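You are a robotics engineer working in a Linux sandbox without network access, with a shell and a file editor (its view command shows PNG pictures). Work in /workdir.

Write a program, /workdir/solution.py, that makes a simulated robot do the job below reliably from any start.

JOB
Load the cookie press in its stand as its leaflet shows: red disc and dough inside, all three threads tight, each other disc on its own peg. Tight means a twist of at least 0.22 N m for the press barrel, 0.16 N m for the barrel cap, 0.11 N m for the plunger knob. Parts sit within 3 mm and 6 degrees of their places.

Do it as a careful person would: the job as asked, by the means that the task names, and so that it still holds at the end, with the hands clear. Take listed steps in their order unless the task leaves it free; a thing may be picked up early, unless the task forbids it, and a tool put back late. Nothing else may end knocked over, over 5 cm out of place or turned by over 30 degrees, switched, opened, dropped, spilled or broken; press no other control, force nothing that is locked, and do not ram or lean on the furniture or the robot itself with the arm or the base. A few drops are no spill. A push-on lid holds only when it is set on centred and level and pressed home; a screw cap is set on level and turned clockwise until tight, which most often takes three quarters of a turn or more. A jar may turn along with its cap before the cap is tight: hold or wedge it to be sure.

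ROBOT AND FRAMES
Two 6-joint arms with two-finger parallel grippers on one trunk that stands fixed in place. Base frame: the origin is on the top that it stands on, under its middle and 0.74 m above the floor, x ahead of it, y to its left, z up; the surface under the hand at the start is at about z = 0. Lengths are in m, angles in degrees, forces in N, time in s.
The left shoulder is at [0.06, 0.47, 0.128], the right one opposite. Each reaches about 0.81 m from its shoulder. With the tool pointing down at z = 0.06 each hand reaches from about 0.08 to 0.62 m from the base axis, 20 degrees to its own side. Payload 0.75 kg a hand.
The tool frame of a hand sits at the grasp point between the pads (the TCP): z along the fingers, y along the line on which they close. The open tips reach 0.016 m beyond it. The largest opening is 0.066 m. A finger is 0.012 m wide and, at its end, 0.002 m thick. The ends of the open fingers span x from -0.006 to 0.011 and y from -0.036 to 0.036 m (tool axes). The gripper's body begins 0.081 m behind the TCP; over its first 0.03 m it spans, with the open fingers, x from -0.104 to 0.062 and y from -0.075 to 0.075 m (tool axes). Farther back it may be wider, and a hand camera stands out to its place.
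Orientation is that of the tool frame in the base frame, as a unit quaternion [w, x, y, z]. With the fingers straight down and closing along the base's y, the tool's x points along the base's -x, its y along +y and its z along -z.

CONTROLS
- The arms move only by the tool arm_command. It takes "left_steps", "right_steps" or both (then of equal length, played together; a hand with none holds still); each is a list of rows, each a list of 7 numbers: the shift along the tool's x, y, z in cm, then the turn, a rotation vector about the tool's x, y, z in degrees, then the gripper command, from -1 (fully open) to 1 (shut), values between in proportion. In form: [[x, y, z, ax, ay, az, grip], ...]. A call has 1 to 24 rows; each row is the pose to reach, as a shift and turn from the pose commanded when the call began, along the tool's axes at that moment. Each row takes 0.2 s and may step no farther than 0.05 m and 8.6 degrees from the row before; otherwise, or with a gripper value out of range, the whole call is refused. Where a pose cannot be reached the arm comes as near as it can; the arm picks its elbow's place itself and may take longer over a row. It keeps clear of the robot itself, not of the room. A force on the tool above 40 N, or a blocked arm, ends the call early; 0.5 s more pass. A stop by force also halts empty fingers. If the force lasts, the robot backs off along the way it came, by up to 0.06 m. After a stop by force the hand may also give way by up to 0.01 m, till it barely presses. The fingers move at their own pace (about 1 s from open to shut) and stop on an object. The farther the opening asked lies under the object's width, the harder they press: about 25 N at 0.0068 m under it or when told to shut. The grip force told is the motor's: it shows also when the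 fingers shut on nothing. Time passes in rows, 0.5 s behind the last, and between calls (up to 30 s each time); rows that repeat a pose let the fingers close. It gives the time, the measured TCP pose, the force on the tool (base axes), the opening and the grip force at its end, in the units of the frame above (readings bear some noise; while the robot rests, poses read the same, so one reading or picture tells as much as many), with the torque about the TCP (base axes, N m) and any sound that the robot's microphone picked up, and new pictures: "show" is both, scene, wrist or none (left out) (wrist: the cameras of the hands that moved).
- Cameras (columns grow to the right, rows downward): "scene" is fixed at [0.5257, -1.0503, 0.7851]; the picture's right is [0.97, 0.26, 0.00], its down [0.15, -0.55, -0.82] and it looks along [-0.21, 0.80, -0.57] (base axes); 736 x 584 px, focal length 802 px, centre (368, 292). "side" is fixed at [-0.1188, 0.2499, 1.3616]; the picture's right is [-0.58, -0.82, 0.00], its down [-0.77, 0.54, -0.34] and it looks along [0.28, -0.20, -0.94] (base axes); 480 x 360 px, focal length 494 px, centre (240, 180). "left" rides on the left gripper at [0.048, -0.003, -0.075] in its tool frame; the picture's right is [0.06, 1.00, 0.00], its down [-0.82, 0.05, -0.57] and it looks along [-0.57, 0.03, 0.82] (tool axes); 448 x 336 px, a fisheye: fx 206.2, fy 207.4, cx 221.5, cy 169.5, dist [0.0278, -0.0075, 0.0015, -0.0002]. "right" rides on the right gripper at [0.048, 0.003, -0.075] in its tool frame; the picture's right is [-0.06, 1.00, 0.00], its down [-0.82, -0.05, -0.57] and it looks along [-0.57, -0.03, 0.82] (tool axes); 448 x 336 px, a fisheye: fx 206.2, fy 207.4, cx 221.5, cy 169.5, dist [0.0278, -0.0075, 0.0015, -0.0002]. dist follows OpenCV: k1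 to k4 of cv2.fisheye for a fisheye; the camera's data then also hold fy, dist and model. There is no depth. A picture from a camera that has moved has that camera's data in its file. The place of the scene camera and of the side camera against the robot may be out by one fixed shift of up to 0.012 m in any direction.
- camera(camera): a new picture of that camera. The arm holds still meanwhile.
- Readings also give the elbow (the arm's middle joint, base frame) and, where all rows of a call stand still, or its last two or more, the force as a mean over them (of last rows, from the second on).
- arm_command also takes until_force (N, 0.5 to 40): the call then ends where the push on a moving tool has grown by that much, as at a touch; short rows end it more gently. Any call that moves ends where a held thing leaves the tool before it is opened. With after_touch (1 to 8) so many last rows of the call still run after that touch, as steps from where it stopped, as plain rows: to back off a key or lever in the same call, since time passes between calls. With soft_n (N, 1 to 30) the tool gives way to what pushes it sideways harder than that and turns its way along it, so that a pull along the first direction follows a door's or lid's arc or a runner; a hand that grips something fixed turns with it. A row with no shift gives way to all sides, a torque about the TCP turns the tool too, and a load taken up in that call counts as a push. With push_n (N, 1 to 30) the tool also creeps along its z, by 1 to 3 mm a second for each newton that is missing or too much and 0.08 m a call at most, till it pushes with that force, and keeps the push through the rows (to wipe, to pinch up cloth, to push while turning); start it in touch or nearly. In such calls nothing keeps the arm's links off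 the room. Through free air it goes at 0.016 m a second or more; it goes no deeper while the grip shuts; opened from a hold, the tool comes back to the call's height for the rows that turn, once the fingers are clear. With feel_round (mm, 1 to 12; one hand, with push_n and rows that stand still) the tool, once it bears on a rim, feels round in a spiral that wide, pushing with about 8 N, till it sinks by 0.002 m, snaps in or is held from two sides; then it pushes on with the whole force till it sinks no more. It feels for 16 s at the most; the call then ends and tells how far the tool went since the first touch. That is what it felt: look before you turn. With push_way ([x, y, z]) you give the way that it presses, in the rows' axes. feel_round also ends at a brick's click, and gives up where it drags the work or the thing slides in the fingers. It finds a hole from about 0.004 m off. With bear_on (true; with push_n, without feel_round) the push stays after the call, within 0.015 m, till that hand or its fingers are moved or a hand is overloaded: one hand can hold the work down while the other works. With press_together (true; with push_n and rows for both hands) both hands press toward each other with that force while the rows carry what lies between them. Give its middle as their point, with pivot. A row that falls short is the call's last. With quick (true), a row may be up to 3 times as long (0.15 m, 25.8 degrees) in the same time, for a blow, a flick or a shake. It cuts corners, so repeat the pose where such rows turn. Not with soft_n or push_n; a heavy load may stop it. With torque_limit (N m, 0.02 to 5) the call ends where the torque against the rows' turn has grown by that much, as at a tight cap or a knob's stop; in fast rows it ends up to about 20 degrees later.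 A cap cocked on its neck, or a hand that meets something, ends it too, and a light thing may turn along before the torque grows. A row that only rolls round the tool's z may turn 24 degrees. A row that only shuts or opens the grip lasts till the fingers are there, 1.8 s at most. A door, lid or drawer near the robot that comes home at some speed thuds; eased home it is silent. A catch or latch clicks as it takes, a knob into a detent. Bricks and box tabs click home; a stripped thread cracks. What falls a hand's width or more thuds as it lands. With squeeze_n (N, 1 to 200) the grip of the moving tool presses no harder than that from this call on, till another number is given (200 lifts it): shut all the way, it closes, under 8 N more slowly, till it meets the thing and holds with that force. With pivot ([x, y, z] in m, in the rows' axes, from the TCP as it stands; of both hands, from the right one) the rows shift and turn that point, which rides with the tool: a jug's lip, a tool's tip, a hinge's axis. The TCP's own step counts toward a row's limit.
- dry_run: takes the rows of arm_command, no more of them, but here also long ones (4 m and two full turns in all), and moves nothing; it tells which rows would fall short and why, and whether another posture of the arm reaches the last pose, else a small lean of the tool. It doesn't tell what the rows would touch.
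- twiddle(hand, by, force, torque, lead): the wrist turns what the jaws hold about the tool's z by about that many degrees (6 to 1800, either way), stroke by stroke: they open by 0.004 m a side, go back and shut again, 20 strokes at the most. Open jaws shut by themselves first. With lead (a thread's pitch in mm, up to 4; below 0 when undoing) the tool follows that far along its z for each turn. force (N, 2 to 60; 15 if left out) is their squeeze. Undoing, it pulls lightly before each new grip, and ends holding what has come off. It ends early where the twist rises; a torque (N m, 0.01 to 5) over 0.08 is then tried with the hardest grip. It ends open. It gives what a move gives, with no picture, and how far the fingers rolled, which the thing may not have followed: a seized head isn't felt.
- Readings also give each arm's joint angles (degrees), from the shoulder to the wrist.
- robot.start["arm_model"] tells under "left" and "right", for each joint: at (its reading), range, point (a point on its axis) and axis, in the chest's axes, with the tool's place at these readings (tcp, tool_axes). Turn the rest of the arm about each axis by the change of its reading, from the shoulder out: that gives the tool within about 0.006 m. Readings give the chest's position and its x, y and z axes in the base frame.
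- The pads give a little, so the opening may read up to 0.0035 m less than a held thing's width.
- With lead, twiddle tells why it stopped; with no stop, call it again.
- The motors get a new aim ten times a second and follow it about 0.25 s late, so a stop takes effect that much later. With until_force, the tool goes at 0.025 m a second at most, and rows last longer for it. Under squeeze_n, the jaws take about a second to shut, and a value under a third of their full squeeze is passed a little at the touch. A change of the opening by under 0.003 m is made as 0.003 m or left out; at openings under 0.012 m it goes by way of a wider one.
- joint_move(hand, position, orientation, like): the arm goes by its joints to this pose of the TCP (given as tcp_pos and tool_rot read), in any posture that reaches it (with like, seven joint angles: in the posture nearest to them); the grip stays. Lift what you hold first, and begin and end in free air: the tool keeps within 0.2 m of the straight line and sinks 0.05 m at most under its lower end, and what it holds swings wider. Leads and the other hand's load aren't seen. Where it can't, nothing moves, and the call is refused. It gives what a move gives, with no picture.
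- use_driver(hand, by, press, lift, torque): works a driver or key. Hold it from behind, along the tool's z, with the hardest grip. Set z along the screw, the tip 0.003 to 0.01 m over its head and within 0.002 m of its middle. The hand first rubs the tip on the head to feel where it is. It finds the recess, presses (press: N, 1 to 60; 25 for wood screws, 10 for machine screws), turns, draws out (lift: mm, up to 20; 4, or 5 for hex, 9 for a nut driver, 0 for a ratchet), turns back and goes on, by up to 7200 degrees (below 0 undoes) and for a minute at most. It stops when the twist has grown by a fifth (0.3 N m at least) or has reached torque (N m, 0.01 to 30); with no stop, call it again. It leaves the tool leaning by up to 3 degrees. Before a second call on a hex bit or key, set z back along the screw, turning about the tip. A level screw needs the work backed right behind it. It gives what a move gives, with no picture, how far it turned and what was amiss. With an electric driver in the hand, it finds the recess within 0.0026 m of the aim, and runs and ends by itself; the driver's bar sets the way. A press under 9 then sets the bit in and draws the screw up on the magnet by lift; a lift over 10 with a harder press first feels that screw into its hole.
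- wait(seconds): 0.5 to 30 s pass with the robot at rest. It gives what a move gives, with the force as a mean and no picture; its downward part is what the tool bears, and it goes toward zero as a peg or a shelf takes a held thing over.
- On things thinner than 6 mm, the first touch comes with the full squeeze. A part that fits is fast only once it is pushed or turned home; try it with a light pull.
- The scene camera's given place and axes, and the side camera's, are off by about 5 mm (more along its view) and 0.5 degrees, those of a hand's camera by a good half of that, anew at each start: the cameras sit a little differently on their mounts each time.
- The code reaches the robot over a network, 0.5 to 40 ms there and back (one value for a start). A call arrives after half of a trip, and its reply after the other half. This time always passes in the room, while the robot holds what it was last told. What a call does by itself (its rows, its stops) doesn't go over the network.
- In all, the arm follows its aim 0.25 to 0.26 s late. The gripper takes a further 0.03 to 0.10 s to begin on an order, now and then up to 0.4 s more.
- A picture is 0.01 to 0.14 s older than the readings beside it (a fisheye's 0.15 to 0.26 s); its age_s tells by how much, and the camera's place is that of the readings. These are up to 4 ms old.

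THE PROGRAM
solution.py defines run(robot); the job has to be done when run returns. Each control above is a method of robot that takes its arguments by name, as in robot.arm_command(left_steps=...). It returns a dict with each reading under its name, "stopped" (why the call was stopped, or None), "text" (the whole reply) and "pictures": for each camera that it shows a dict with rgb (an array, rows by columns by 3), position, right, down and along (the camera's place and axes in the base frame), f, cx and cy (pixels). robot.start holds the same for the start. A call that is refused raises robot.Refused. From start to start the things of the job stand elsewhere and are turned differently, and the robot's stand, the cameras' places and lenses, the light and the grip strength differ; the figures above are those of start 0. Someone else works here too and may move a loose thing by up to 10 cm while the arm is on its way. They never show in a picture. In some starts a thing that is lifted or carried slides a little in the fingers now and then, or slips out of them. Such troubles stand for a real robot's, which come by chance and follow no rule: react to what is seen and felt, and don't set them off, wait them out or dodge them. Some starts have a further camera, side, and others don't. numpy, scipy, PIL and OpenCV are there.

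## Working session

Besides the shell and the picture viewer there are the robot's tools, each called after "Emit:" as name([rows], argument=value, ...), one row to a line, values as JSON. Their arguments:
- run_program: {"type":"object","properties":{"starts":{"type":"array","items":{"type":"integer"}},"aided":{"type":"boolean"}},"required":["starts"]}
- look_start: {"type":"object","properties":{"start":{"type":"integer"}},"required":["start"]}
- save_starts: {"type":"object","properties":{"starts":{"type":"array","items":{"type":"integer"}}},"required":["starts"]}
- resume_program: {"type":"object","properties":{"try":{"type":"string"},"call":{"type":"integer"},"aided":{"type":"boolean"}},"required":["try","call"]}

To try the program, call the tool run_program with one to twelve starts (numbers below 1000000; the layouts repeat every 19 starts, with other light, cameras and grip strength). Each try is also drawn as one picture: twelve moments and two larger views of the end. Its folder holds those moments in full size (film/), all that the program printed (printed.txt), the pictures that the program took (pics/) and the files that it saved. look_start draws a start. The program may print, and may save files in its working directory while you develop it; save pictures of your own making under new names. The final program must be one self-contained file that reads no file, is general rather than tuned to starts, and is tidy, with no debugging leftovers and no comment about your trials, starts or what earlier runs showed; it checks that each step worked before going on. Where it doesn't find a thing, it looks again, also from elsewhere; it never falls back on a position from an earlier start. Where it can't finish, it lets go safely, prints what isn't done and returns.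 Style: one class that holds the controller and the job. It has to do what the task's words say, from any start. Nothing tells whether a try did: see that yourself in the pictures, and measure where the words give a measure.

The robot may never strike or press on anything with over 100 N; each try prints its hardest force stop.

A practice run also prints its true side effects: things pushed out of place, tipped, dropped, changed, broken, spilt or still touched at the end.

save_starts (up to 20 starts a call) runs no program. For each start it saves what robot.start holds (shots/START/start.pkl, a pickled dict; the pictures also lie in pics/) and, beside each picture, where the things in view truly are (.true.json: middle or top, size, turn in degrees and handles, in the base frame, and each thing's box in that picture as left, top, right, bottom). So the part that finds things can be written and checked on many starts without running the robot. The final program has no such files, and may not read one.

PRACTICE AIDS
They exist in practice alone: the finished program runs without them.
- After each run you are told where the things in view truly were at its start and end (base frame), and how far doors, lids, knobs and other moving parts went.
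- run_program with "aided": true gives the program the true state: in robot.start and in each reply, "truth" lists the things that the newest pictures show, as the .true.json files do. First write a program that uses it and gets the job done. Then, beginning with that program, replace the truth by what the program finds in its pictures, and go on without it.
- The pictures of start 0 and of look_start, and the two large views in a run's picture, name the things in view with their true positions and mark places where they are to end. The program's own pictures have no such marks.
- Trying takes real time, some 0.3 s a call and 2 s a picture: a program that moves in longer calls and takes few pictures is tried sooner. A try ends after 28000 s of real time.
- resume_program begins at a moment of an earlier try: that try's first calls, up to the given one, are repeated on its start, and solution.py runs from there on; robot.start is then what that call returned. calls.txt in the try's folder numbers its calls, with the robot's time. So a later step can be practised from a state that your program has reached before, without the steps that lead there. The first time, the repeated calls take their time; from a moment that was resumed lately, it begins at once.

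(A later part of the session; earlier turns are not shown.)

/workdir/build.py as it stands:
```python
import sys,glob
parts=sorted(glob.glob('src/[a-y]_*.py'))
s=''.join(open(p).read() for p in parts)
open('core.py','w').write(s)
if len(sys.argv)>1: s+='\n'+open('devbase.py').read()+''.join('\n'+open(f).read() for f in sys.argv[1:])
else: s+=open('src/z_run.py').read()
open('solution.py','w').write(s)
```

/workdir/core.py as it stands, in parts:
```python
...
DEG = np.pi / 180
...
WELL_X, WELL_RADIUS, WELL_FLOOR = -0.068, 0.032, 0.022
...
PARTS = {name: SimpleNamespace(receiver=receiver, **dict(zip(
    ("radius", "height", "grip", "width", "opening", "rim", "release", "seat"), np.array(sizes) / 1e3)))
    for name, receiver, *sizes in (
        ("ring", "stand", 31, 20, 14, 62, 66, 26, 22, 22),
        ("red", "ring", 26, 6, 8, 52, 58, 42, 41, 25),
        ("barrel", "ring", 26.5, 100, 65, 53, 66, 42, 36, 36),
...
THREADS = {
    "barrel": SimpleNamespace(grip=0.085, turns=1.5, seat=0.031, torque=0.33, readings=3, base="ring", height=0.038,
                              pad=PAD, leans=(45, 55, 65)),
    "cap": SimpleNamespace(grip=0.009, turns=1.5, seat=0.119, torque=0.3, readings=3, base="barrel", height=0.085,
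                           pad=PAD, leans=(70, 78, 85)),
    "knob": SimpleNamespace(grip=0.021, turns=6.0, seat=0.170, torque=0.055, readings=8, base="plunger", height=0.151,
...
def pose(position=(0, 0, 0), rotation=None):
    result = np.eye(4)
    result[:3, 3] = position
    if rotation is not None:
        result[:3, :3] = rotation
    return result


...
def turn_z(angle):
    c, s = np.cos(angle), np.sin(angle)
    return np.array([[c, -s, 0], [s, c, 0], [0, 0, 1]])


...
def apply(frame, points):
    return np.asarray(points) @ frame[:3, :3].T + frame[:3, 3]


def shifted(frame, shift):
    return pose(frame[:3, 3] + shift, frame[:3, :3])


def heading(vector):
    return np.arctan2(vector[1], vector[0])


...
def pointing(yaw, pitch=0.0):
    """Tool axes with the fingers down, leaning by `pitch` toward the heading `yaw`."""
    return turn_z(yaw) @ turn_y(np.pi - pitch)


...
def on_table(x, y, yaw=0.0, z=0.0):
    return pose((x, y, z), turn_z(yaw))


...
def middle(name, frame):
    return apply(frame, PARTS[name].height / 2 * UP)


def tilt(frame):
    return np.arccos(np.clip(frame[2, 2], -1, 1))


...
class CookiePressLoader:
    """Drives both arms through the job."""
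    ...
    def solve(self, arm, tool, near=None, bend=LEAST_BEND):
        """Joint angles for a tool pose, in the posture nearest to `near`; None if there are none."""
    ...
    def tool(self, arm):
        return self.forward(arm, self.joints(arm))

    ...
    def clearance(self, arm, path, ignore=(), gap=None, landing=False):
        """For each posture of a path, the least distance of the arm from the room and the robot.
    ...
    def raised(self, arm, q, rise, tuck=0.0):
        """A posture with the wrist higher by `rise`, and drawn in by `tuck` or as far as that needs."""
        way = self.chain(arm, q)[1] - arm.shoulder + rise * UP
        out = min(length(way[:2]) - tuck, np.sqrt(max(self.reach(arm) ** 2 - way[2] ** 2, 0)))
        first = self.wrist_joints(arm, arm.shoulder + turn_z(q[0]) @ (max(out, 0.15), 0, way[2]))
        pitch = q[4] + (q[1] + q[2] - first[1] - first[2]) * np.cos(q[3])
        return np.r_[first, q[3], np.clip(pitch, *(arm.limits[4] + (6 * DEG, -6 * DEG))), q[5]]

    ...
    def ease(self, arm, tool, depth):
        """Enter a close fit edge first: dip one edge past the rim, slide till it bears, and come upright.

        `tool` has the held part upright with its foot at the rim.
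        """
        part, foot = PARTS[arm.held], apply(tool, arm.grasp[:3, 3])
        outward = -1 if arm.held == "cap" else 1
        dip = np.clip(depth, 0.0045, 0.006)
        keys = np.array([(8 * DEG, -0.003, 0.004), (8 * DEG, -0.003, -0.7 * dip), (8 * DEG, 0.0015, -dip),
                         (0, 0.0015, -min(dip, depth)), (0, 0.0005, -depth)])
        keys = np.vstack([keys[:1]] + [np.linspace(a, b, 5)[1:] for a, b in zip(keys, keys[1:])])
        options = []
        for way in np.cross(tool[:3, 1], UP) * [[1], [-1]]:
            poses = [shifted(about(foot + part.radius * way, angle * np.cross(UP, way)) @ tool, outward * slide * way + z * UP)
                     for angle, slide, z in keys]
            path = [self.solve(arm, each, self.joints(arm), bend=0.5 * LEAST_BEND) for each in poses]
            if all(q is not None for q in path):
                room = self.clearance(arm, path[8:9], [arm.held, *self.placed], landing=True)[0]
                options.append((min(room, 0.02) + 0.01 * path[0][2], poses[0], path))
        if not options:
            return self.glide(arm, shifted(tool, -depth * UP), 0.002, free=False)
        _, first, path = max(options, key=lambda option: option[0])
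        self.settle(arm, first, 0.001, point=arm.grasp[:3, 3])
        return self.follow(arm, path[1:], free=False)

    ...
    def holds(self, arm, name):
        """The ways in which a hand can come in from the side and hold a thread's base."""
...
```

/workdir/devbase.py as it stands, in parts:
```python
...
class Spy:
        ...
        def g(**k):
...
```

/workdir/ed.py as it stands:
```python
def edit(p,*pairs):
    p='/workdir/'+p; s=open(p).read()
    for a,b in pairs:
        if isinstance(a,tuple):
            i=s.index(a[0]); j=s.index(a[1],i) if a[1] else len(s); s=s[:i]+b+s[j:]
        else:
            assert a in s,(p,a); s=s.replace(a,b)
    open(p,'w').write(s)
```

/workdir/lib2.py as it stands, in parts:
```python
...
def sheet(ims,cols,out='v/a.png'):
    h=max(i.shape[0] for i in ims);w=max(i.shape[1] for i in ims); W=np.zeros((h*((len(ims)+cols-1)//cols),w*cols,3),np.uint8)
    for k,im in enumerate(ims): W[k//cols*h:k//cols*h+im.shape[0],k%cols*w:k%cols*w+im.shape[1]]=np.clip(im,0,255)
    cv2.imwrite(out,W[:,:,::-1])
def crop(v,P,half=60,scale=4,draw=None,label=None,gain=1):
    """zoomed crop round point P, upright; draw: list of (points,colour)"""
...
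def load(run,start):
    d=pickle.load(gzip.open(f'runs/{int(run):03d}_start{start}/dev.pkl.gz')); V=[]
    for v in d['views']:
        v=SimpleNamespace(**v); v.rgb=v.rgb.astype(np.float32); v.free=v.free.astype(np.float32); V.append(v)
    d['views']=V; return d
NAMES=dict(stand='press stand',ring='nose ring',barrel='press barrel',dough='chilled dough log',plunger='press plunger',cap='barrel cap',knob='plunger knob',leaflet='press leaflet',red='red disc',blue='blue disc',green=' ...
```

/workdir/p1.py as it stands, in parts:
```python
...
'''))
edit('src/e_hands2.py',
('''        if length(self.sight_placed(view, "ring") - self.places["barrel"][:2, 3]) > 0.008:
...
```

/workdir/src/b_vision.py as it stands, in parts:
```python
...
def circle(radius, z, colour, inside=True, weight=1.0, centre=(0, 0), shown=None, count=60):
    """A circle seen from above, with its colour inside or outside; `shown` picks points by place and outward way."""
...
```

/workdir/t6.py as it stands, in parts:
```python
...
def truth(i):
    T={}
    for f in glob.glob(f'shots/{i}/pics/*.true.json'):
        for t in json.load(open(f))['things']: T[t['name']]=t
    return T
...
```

```bash
cd /workdir && sed -n 3,40p runs/067_start13/log.txt | cut -c1-200; echo ...; tail -32 runs/067_start13/log.txt | cut -c1-200; echo; sed -n 3,30p runs/067_start10/log.txt | cut -c1-200; grep -B6 -A3 "no clear" runs/067_start10/log.txt | cut -c1-200
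```

```text
== checkpoint survey call 118 t=112.7
 plan ring 0.02 left lean 0
   [128] sight ring 0.94/180 0.94/180 err [-4.3  6.3  1.1] tilt 0.0
   [131] sight ring 0.89/180 0.89/180 err [-4.4  6.1  1. ] tilt 0.0
   [141] held ring 0.63/158 0.29/150 change [ 0.1 -0.6  0.2] 0.4 err [-3.7  6.1  0.7] foot 53.7 tilt 0.4 0 F [0.8, -0.8, -1.6]
   [146] stand True 0.93/102 err [-0.9  3.1  0.9] 0.7
   [152] held ring 0.71/156 0.31/139 change [-0.1 -0.1  0.1] 0.3 err [-1.2  3.3  0.2] foot 37.2 tilt 0.5 0 F [0.3, -0.7, 0.6]
   [152] moved? False 0.88/100 [-0.1  0.5 -0.5]
   [159] held ring 0.77/159 0.25/139 change [-0.2 -0.   0.4] 4.9 err [-1.9  3.7 -0.2] foot 24.9 tilt 5.5 6 F [-1.7, 4.6, 9.7]
   [169] stand True 0.83/200 err [-1.1  3.3  0.4] 0.5
   [169] seated? ring False 0.73/154[-1.1  3.8  5.4]t1.5 0.92/156[-0.6  1.1  3.9]t5.1
   [172] stand True 0.79/152 err [-1.9  2.9  0.4] 0.3
   [172] seated? ring False 0.66/154[ 0.1 -1.9  1.6]t0.6 0.89/156[-0.8 -1.6  2.2]t5.5
Trying again: the ring part does not sit in its place.
 plan ring 0.03 left lean 0
   [179] sight ring 0.90/180 0.90/180 err [-1.3  3.9  0.6] tilt 5.5
   [182] sight ring 0.80/180 0.80/180 err [-1.5  3.9  0.6] tilt 5.5
   [188] held ring 0.73/158 0.24/147 change [ 0.3 -0.8 -0.5] 0.2 err [-2.1  4.3  0.4] foot 79.5 tilt 5.2 6 F [-0.2, -1.8, -1.9]
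   [193] stand True 0.95/103 err [-1.3  3.   0.7] 0.6
   [199] held ring 0.74/155 0.28/140 change [-0.2 -0.1  0.5] 0.3 err [-1.3  3.8  0.8] foot 38.8 tilt 0.2 1 F [-0.1, -0.2, 0.0]
   [199] moved? False 0.86/103 [ 0.1  0.1 -0.6]
   [206] held ring 0.86/103 0.94/153 change [ 0.1  0.1 -0.4] 0.3 err [-1.6  4.   1.2] foot 23.2 tilt 0.5 1 F [-2.2, 4.1, 4.3]
   [211] stand True 0.81/202 err [-0.8  3.1  0.6] 0.5
   [211] seated? ring True 0.96/154[0.1 1.4 0.5]t0.2 0.96/154[0.1 1.3 0.4]t0.3
  TRUTH ring [ 0.7 -1.3] z22 t0 y-58
== checkpoint ring call 212 t=246.7
 plan red 0.01 right lean 0
   [223] sight red 1.00/61 1.00/61 err [-1.9  2.9 -0.9] tilt 0.0
   [226] sight red 1.00/61 1.00/61 err [-2.1  3.  -1. ] tilt 0.0
   [232] held red 1.00/61 1.00/52 change [-0.2  0.3 -0.5] 1.4 err [-2.3  2.7 -0.3] foot 58.7 tilt 1.0 1 F [0.1, -0.7, -1.5]
   [237] stand True 0.92/102 err [-1.5  2.1  0. ] 0.5
   [237] sight ring 0.93/164 0.93/164 err [0.  1.6 1.2] tilt 0.3
   [243] held red 0.93/164 1.00/53 change [ 0.4 -0.2  0.3] 0.4 err [-1.   2.7 -0.9] foot 52.1 tilt 0.5 2 F [-0.1, -0.4, 0.1]
   [243] moved? False 0.94/90 [-0.   1.2 -0.4]
   [243] sight ring 0.78/39 0.78/39 err [-1.6  2.5 -0.1] tilt 0.1
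   [250] held red 0.78/39 1.00/52 change [-0.2 -0.1 -0.2] 0.4 err [-1.2  3.1 -0.4] foot 41.6 tilt 0.1 2 F [-1.2, -3.6, 6.8]
   [255] stand True 0.90/107 err [-0.4  3.4  0.4] 0.3
   [255] seated? ring True 0.76/154[-0.9 -0.9 -2.5]t0.3 0.76/154[-1.2 -1.8 -1.9]t1.0
...
   [603] sight cap 0.91/92 0.91/92 err [-0.9  3.6 -1.1] tilt 0.3
Trying again: the right arm has no clear way.
 plan screw cap 1.38 left lean 0 stroke 320 holder [ 74.  17. 149.   0. -71.   0.] lean 85
   [610] stand True 0.81/50 err [-0.8  3.6 -0.2] 0.4
   [610] sight cap 0.91/91 0.91/91 err [-1.1  3.5 -1. ] tilt 0.2
Trying again: the right arm has no clear way.
 plan screw cap 1.39 left lean 0 stroke 320 holder [ 74.  17. 150.   0. -71.   0.] lean 85
   [617] stand True 0.79/52 err [-0.6  3.7 -0.1] 0.3
   [617] sight cap 0.90/92 0.90/92 err [-0.8  3.5 -0.9] tilt 0.3
Trying again: the right arm has no clear way.
 plan screw cap 1.36 left lean 0 stroke 320 holder [ 74.  17. 149.   0. -71.   0.] lean 85
   [624] stand True 0.81/48 err [-0.7  3.9 -0.2] 0.5
   [624] sight cap 0.91/92 0.91/92 err [-0.8  3.7 -1. ] tilt 0.3
Trying again: the right arm has no clear way.
 plan screw cap 1.37 left lean 0 stroke 320 holder [ 74.  17. 149.   0. -71.   0.] lean 85
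   [631] stand True 0.79/50 err [-0.7  3.9 -0.1] 0.4
   [631] sight cap 0.91/91 0.91/91 err [-0.8  3.8 -1.1] tilt 0.2
Trying again: the right arm has no clear way.
 plan screw cap 1.36 left lean 0 stroke 320 holder [ 74.  17. 149.   0. -71.   0.] lean 85
   [638] stand True 0.83/48 err [-0.8  3.9 -0.1] 0.4
   [638] sight cap 0.91/92 0.91/92 err [-1.2  3.7 -0.8] tilt 0.2
Trying again: the right arm has no clear way.
 plan screw cap 1.39 left lean 0 stroke 320 holder [ 74.  17. 149.   0. -71.   0.] lean 85
   [645] stand True 0.80/52 err [-0.5  3.7 -0.1] 0.4
   [645] sight cap 0.90/92 0.90/92 err [-0.9  3.5 -0.9] tilt 0.2
Trying again: the right arm has no clear way.
 plan screw cap 1.4 left lean 0 stroke 320 holder [ 74.  17. 150.   0. -71.   0.] lean 85
   [652] stand True 0.81/48 err [-1.   4.1 -0.2] 0.4
   [652] sight cap 0.91/93 0.91/93 err [-1.   3.8 -1. ] tilt 0.2
Giving up: the right arm has no clear way.
Not done: screw the cap part, put the knob part, screw the knob part, put the blue part, put the green part, put the yellow part.
  TRUTH ring [-0.4 -1. ] z22 t0 y-53 | red [ 0.4 -2.1] z25 t0 y-30 | barrel [-0.4 -1. ] z31 t0 y-76 | dough [-1.6 -1.7] z31 t0 y-117 | plunger [-0.4 -1. ] z91 t0 y12 | cap [-0.4 -1. ] z124 t0 y134

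== checkpoint survey call 115 t=113.4
 plan ring 0.01 left lean 0
   [126] sight ring 0.73/180 0.72/180 err [-2.   3.3  0.1] tilt 0.0
   [129] sight ring 0.75/180 0.75/180 err [-2.1  3.5 -0.9] tilt 0.0
   [136] held ring 0.52/158 0.25/142 change [ 0.5  0.4 -1.5] 1.4 err [-2.1  3.5  0. ] foot 55.1 tilt 1.6 0 F [0.5, -1.2, -2.2]
   [141] stand True 0.99/98 err [-3.4  0.9 -0.1] -0.5
   [147] held ring 0.79/156 0.40/144 change [-0.1  0.3  2.6] 0.4 err [-4.1  2.3 -3. ] foot 34.0 tilt 0.3 1 F [0.3, 0.0, 1.0]
   [147] moved? False 0.88/143 [-0.7  1.  -0.5]
   [155] held ring 0.83/157 0.32/144 change [-0.  -0.2 -0.4] 2.9 err [-4.3  2.9 -1.9] foot 25.1 tilt 3.6 5 F [-2.6, 5.8, 9.8]
   [165] stand True 0.79/202 err [-4.   1.2  0.7] -0.8
   [165] seated? ring False 0.59/152[-0.3 -1.   6.6]t0.3 0.86/157[-0.4 -1.5  5.6]t7.5
   [168] stand True 0.81/196 err [-4.5  1.5  0.6] -1.0
   [168] seated? ring False 0.49/153[ 0.6 -1.8 -0.2]t0.5 0.89/154[-2.2 -4.1  4.4]t8.7
Trying again: the ring part does not sit in its place.
 plan ring 0.06 right lean 0
   [180] sight ring 0.89/180 0.91/180 err [-4.9 -0.6 -1.8] tilt 8.7
   [183] sight ring 0.74/180 0.74/180 err [-5.1 -0.4 -3.8] tilt 8.7
   [189] held ring 0.59/159 0.21/144 change [-0.2  1.  -0. ] 2.4 err [-5.8 -0.8 -3. ] foot 76.2 tilt 11.0 9 F [0.4, 0.4, -3.4]
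   [194] stand True 1.00/76 err [-4.6  1.2 -0.2] -0.6
   [200] held ring 0.82/159 0.30/140 change [0.1 0.1 0.4] 1.5 err [-5.2  0.7 -3.7] foot 37.3 tilt 1.4 2 F [0.3, 1.2, 1.6]
   [200] moved? False 0.90/58 [-1.1 -0.4 -1.3]
   [204] held ring 0.90/58 0.86/155 change [ 0.2 -0.1 -0.5] 0.2 err [-5.4  0.4 -2.8] foot 21.2 tilt 0.3 1 F [-1.5, -3.2, 0.0]
   [209] stand True 0.79/142 err [-5.7  3.2 -0.1] -0.8
   [209] seated? ring True 0.67/153[ 0.  -0.9  0.1]t0.3 0.67/153[-0.3 -1.1  0.3]t0.9
  TRUTH ring [-1.1  0.4] z22 t0 y69
== checkpoint ring call 210 t=247.6
 plan red 0.2 right lean 0
   [218] sight red 1.00/61 1.00/61 err [-1.7  1.2 -1.2] tilt 0.0
   [712] seated? knob True 1.00/57[ 2.5 -1.3 -0.9]t0.1 1.00/57[ 2.1 -1.2 -1. ]t1.3
  TRUTH ring [-0.1  0.4] z22 t0 y63 | red [-0.1  0.4] z25 t0 y-62 | barrel [-0.1  0.4] z31 t0 y-80 | dough [-0.  -1.6] z31 t0 y-121 | plunger [-0.1 -0.6] z91 t0 y-170 | cap [-0.1  0.4] z119 t0 y-154 |
== checkpoint knob call 713 t=910.3
 plan screw knob 1.91 left lean 0 stroke 170 holder [ 77.   7. 139.   0. -50.   0.] lean 85
   [720] stand True 1.00/50 err [-6.8  2.3  0.3] -1.0
   [720] sight cap 0.85/92 0.85/92 err [-5.1  2.6 -1.8] tilt 0.1
Trying again: the right arm has no clear way.
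 plan screw knob 1.93 left lean 0 stroke 170 holder [ 77.   7. 139.   0. -50.   0.] lean 85
   [727] stand True 0.97/50 err [-6.8  2.6  0.2] -1.0
   [727] sight cap 0.88/92 0.89/92 err [-5.   2.9 -2. ] tilt 0.1
Trying again: the right arm has no clear way.
 plan screw knob 1.92 left lean 0 stroke 170 holder [ 77.   7. 139.   0. -50.   0.] lean 85
   [734] stand True 1.00/49 err [-6.7  2.3  0.2] -1.0
   [734] sight cap 0.87/92 0.87/92 err [-5.   2.6 -1.9] tilt 0.3
Trying again: the right arm has no clear way.
 plan screw knob 1.92 right lean 0 stroke 170 holder [-78.  10. 134.   0. -48.   0.] lean 85
   [744] stand True 0.91/111 err [-4.7  0.1  0.2] -0.9
   [744] sight cap 0.90/92 0.90/92 err [-4.6  0.  -1.6] tilt 0.2
```

```bash
cd /workdir && cat > t56.py <<'EOF'
from lib2 import *
ims=[]
for run,s in((67,10),(67,13),(67,12),(67,15),(55,8),(55,16),(55,6),(55,11),(54,7),(54,9)):
    d=load(run,s); V=[v for v in d['views'] if v.held=='ring' and getattr(v,'tag','')=='held']
    for a,b in zip(V,V[1:]):
        if b.seen[2,3]<.03 and a.seen[2,3]<.045:
            st=b.truth[NAMES['stand']]; W=apply(on_table(*st['centre'][:2],st['yaw']*DEG),(WELL_X,0,0)); R=turn_z(heading(b.tool[:3,1])-np.pi/2)
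            f=lambda p:((np.array(p)-W)@R*1e3)[:2].round(1)
            st0=a.truth[NAMES['stand']]; W0=apply(on_table(*st0['centre'][:2],st0['yaw']*DEG),(WELL_X,0,0))
            t=b.truth[NAMES['ring']]; home=apply(b.stand,(WELL_X,0,0)); g=lambda p:((np.array(p)-home)@R*1e3).round(1)
            print(run,s,b.n,'true off',f(t['centre']),'tilt',t['tilt'],t['foot_top_z'],'stand moved',f(W0),'| hover: true',f(a.truth[NAMES['ring']]['centre']),'est',g(middle('ring',a.seen))[:2],'| end est',g(b.seen[:3,3]),'axis',(b.seen[:3,2]@R/DEG)[:2].round(1),'tool-based',g((b.tool@b.grasp)[:3,3]),'lean',round(180-tilt(b.tool)/DEG))
            ims+=[crop(v,middle('ring',v.seen),75,1.8,[(apply(v.seen,circle(.0301,.02,None).points),(0,255,0)),(apply(v.stand,circle(.032,.026,None,centre=(WELL_X,0)).points),(255,0,0))],label=f'{s} {v.n}') for v in(a,b)]
sheet(ims[:20],5)
EOF
python3 t56.py
```

```text
67 10 155 true off [5.1 0.4] tilt 5 [0.024, 0.05] stand moved [0. 0.] | hover: true [2.2 1. ] est [0.5 0. ] | end est [ 3.4 -0.7 25.2] axis [-3.6  0. ] tool-based [ 2.7 -0.5 24.8] lean 2
67 10 204 true off [ 1.2 -0.1] tilt 1 [0.024, 0.045] stand moved [0.9 0.3] | hover: true [ 1.5 -1. ] est [-0.3 -0.2] | end est [-1.1  0.8 21.3] axis [ 0.3 -0.1] tool-based [-0.8  0.9 20.8] lean 1
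67 13 159 true off [0.3 0.9] tilt 6 [0.021, 0.05] stand moved [-3.2  0.3] | hover: true [-2.8  0.4] est [-0.6 -0.1] | end est [ 2.9 -0.3 24. ] axis [-5.5  0.4] tool-based [ 1.5 -0.2 24.3] lean 2
67 13 206 true off [1.4 0.7] tilt 1 [0.022, 0.043] stand moved [0. 0.] | hover: true [2.3 0.5] est [0.8 0.7] | end est [-0.4  0.5 22.5] axis [-0.3  0.3] tool-based [-0.3  0.5 22.1] lean 1
67 12 158 true off [0.1 1.8] tilt 2 [0.022, 0.045] stand moved [0. 0.] | hover: true [2.  0.5] est [ 0.9 -0. ] | end est [-0.   1.1 22.5] axis [-1.9  0.2] tool-based [-0.8  1.1 21.7] lean 17
67 15 145 true off [ 0.3 -1. ] tilt 1 [0.024, 0.045] stand moved [0. 0.] | hover: true [0. 0.] est [-1.1  1.5] | end est [-0.4 -0.  21.9] axis [0.1 0. ] tool-based [-0.3  0.  21.9] lean 1
55 8 156 true off [ 2.5 -1.8] tilt 5 [0.024, 0.051] stand moved [0. 0.] | hover: true [-0.2 -3.4] est [-0.8 -2. ] | end est [ 2.  -0.8 25.7] axis [-5.4  0. ] tool-based [ 2.1 -0.6 24.4] lean 47
55 8 179 true off [-1.3  0.2] tilt 0 [0.022, 0.042] stand moved [-2.2  0.7] | hover: true [-2.7  0.1] est [ 0.2 -0.2] | end est [ 2.6 -0.4 18.6] axis [-0.6 -0.2] tool-based [ 2.1 -0.4 18.2] lean 41
55 16 154 true off [1.2 0.3] tilt 0 [0.022, 0.042] stand moved [ 1.  -0.2] | hover: true [ 2.  -0.8] est [ 0.6 -0.8] | end est [-0.9  0.6 21.5] axis [0.1 0.2] tool-based [-0.8  0.6 21.3] lean 15
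55 6 153 true off [0.3 0.3] tilt 4 [0.021, 0.047] stand moved [-1.   0.3] | hover: true [-0.3  1.5] est [0.5 1.2] | end est [ 2.2  0.4 21.9] axis [-5.4 -0.4] tool-based [ 1.3  0.2 21.1] lean 1
55 11 152 true off [ 0.4 -1.4] tilt 1 [0.022, 0.043] stand moved [0. 0.] | hover: true [ 0.9 -0.5] est [ 0.2 -0.3] | end est [-1.3 -0.9 22.5] axis [-0.8  0.6] tool-based [-0.8 -0.8 20.2] lean 1
54 7 156 true off [-0.1  0.2] tilt 2 [0.024, 0.046] stand moved [0. 0.] | hover: true [0.5 0.9] est [0.6 0.4] | end est [-0.2 -0.6 21.5] axis [-1.1  0.1] tool-based [-0.3 -0.5 21.3] lean 2
54 9 302 true off [0.3 0.1] tilt 1 [0.024, 0.045] stand moved [1.6 1.1] | hover: true [-0.  -1.3] est [-1.1 -0.4] | end est [ 0.7  0.9 21.5] axis [-1.3  0.5] tool-based [-0.3  1.3 21.6] lean 1
```

View /workdir/v/a.png

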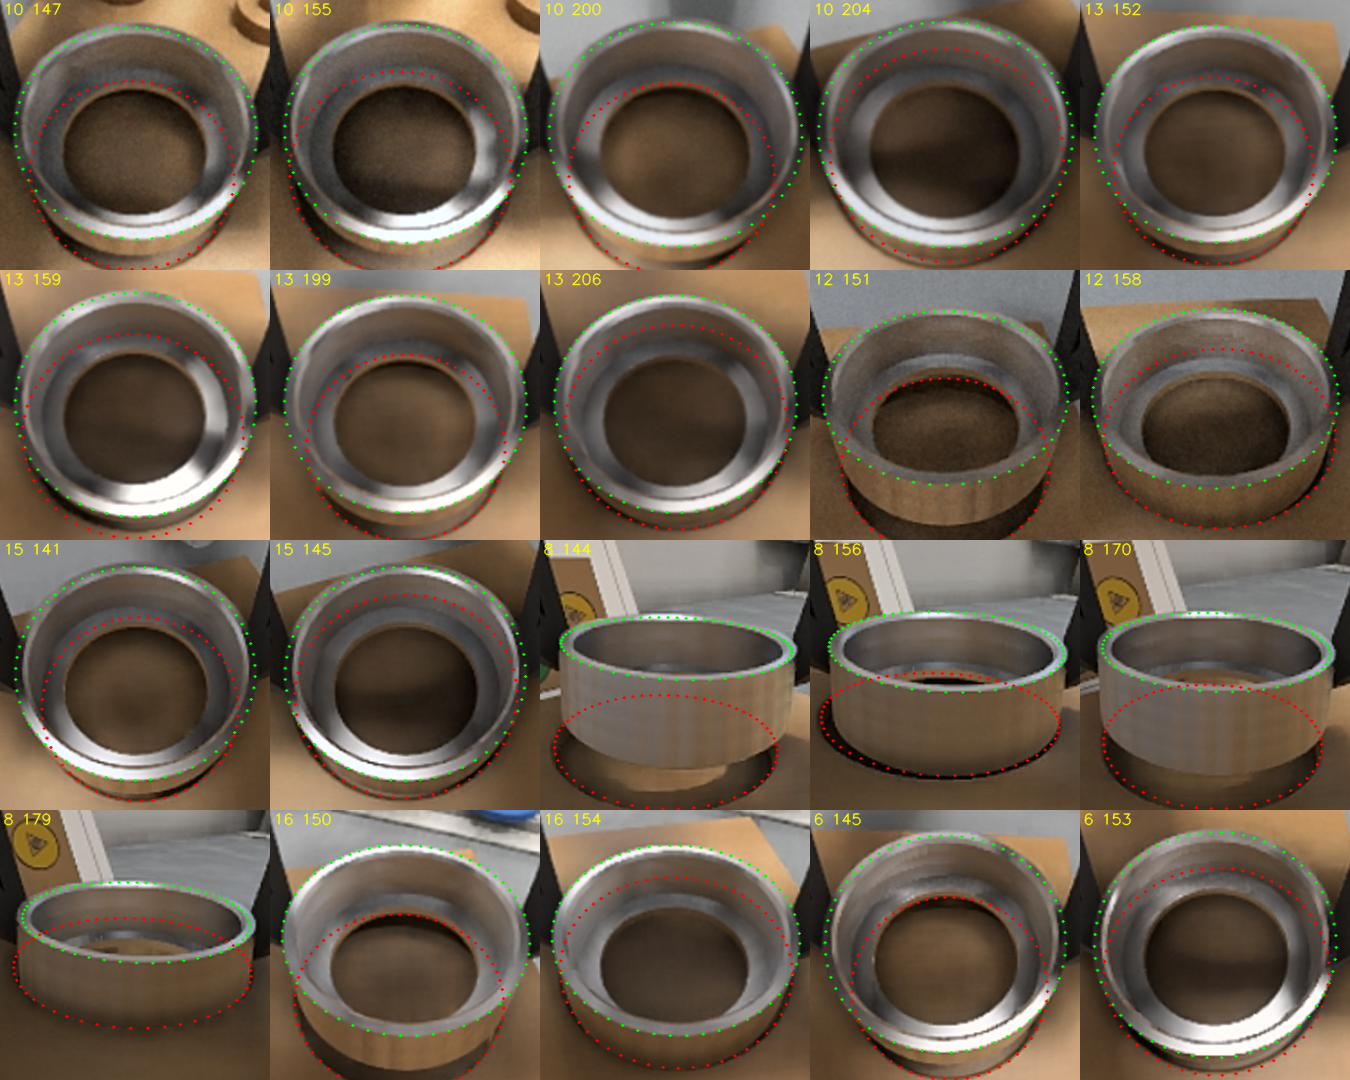

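```bash
cd /workdir && python3 - <<'EOF'
from ed import edit
edit('src/e_hands2.py',
 (('        dip = np.clip(depth','        keys = np.vstack'),'''        lean, dip = (12 * DEG, 0.0035) if arm.held in ("ring", "red") else (8 * DEG, 0.006)
        keys = np.array([(lean, -0.003, 0.004), (lean, -0.003, -0.7 * dip), (lean, 0.0015, -dip),
                         (0, 0.0015, -min(dip, depth)), (0, 0.0005, -depth)])
'''))
EOF
python3 build.py
cat > t57.py <<'EOF'
from lib2 import *
import core
def ck(run,start,tag):
    d,n,T=pickle.load(open(f'runs/{run:03d}_start{start}/ck_{tag}.pkl','rb')); c=CookiePressLoader.__new__(CookiePressLoader); vars(c).update(d); return c
def setq(arm,q): arm.read=q-arm.offsets; arm.aim=arm.read
def parked(c,arm): return c.solve(arm, pose(arm.shoulder + (0.22, -0.06 * arm.side, 0.14), pointing(-15 * DEG * arm.side)))
def why(c,arm,q):
    loc={}
    def tr(f,e,a):
        if f.f_code.co_name=='clearance':
            def t2(f,e,a):
                if e=='return': loc.update(f.f_locals)
                return t2
            return t2
    sys.settrace(tr); r=c.clearance(arm,[q])[0]; sys.settrace(None)
    R=np.array([x[0] for x in loc['rooms']])-loc['own'][0,:,3]; k,j=np.unravel_index(R.argmin(),R.shape); return f'{r*1e3:.0f}(room{k},sph{j})'
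if __name__=='__main__':
  for s,name in((13,'cap'),(10,'knob')):
    c=ck(67,s,name)
    for a in c.arms: setq(a,parked(c,a)); a.gap=.066
    R=c.arms[1]; print(c.places[name][:3,3])
    for h in sorted(c.holds(R,name),key=lambda h:h.cost)[:4]:
        R.gap=PARTS[THREADS[name].base].opening; g=c.solve(R,shifted(h.tool,h.back)); print(round(h.cost,2),(g/DEG).round(),[why(c,R,c.raised(R,g,z)) for z in(0,.025,.05,.075,.1,.15)])
EOF
python3 t57.py
```

```text
[ 0.18 -0.06  0.12]
0.45 [ 74.   1. 161.   0. -60.   0.] ['39(room16,sph19)', '35(room19,sph19)', '24(room2,sph0)', '-7(room2,sph0)', '-31(room2,sph0)', '-63(room2,sph0)']
0.45 [ 74.  10. 162.   0. -76.   0.] ['39(room6,sph7)', '35(room19,sph18)', '35(room19,sph19)', '20(room2,sph0)', '-11(room2,sph0)', '-54(room2,sph0)']
0.45 [ 74.  -7. 158.   0. -41.   0.] ['39(room16,sph18)', '29(room2,sph0)', '-1(room2,sph0)', '-24(room2,sph0)', '-42(room2,sph0)', '-65(room2,sph0)']
0.69 [ 97.  11. 157.  39. -76.  -8.] ['39(room16,sph19)', '32(room19,sph19)', '27(room19,sph19)', '32(room18,sph19)', '11(room2,sph0)', '-33(room2,sph0)']
[ 0.16 -0.01  0.18]
0.44 [ 77.  -4. 150.   0. -51.   0.] ['33(room18,sph18)', '33(room18,sph18)', '24(room2,sph0)', '4(room2,sph0)', '-12(room2,sph0)', '-34(room2,sph0)']
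0.73 [ 95.  -1. 146.  40. -57. -22.] ['33(room18,sph19)', '30(room18,sph19)', '31(room20,sph19)', '22(room2,sph0)', '6(room2,sph0)', '-17(room2,sph0)']
0.73 [ 59.  -1. 146. -40. -57.  22.] ['33(room18,sph18)', '30(room18,sph18)', '31(room20,sph18)', '33(room2,sph0)', '19(room2,sph0)', '-1(room2,sph0)']
0.96 [ 48.   6. 136. -67. -67.  35.] ['33(room18,sph18)', '31(room18,sph18)', '32(room20,sph18)', '47(room20,sph18)', '66(room2,sph0)', '49(room2,sph0)']
```

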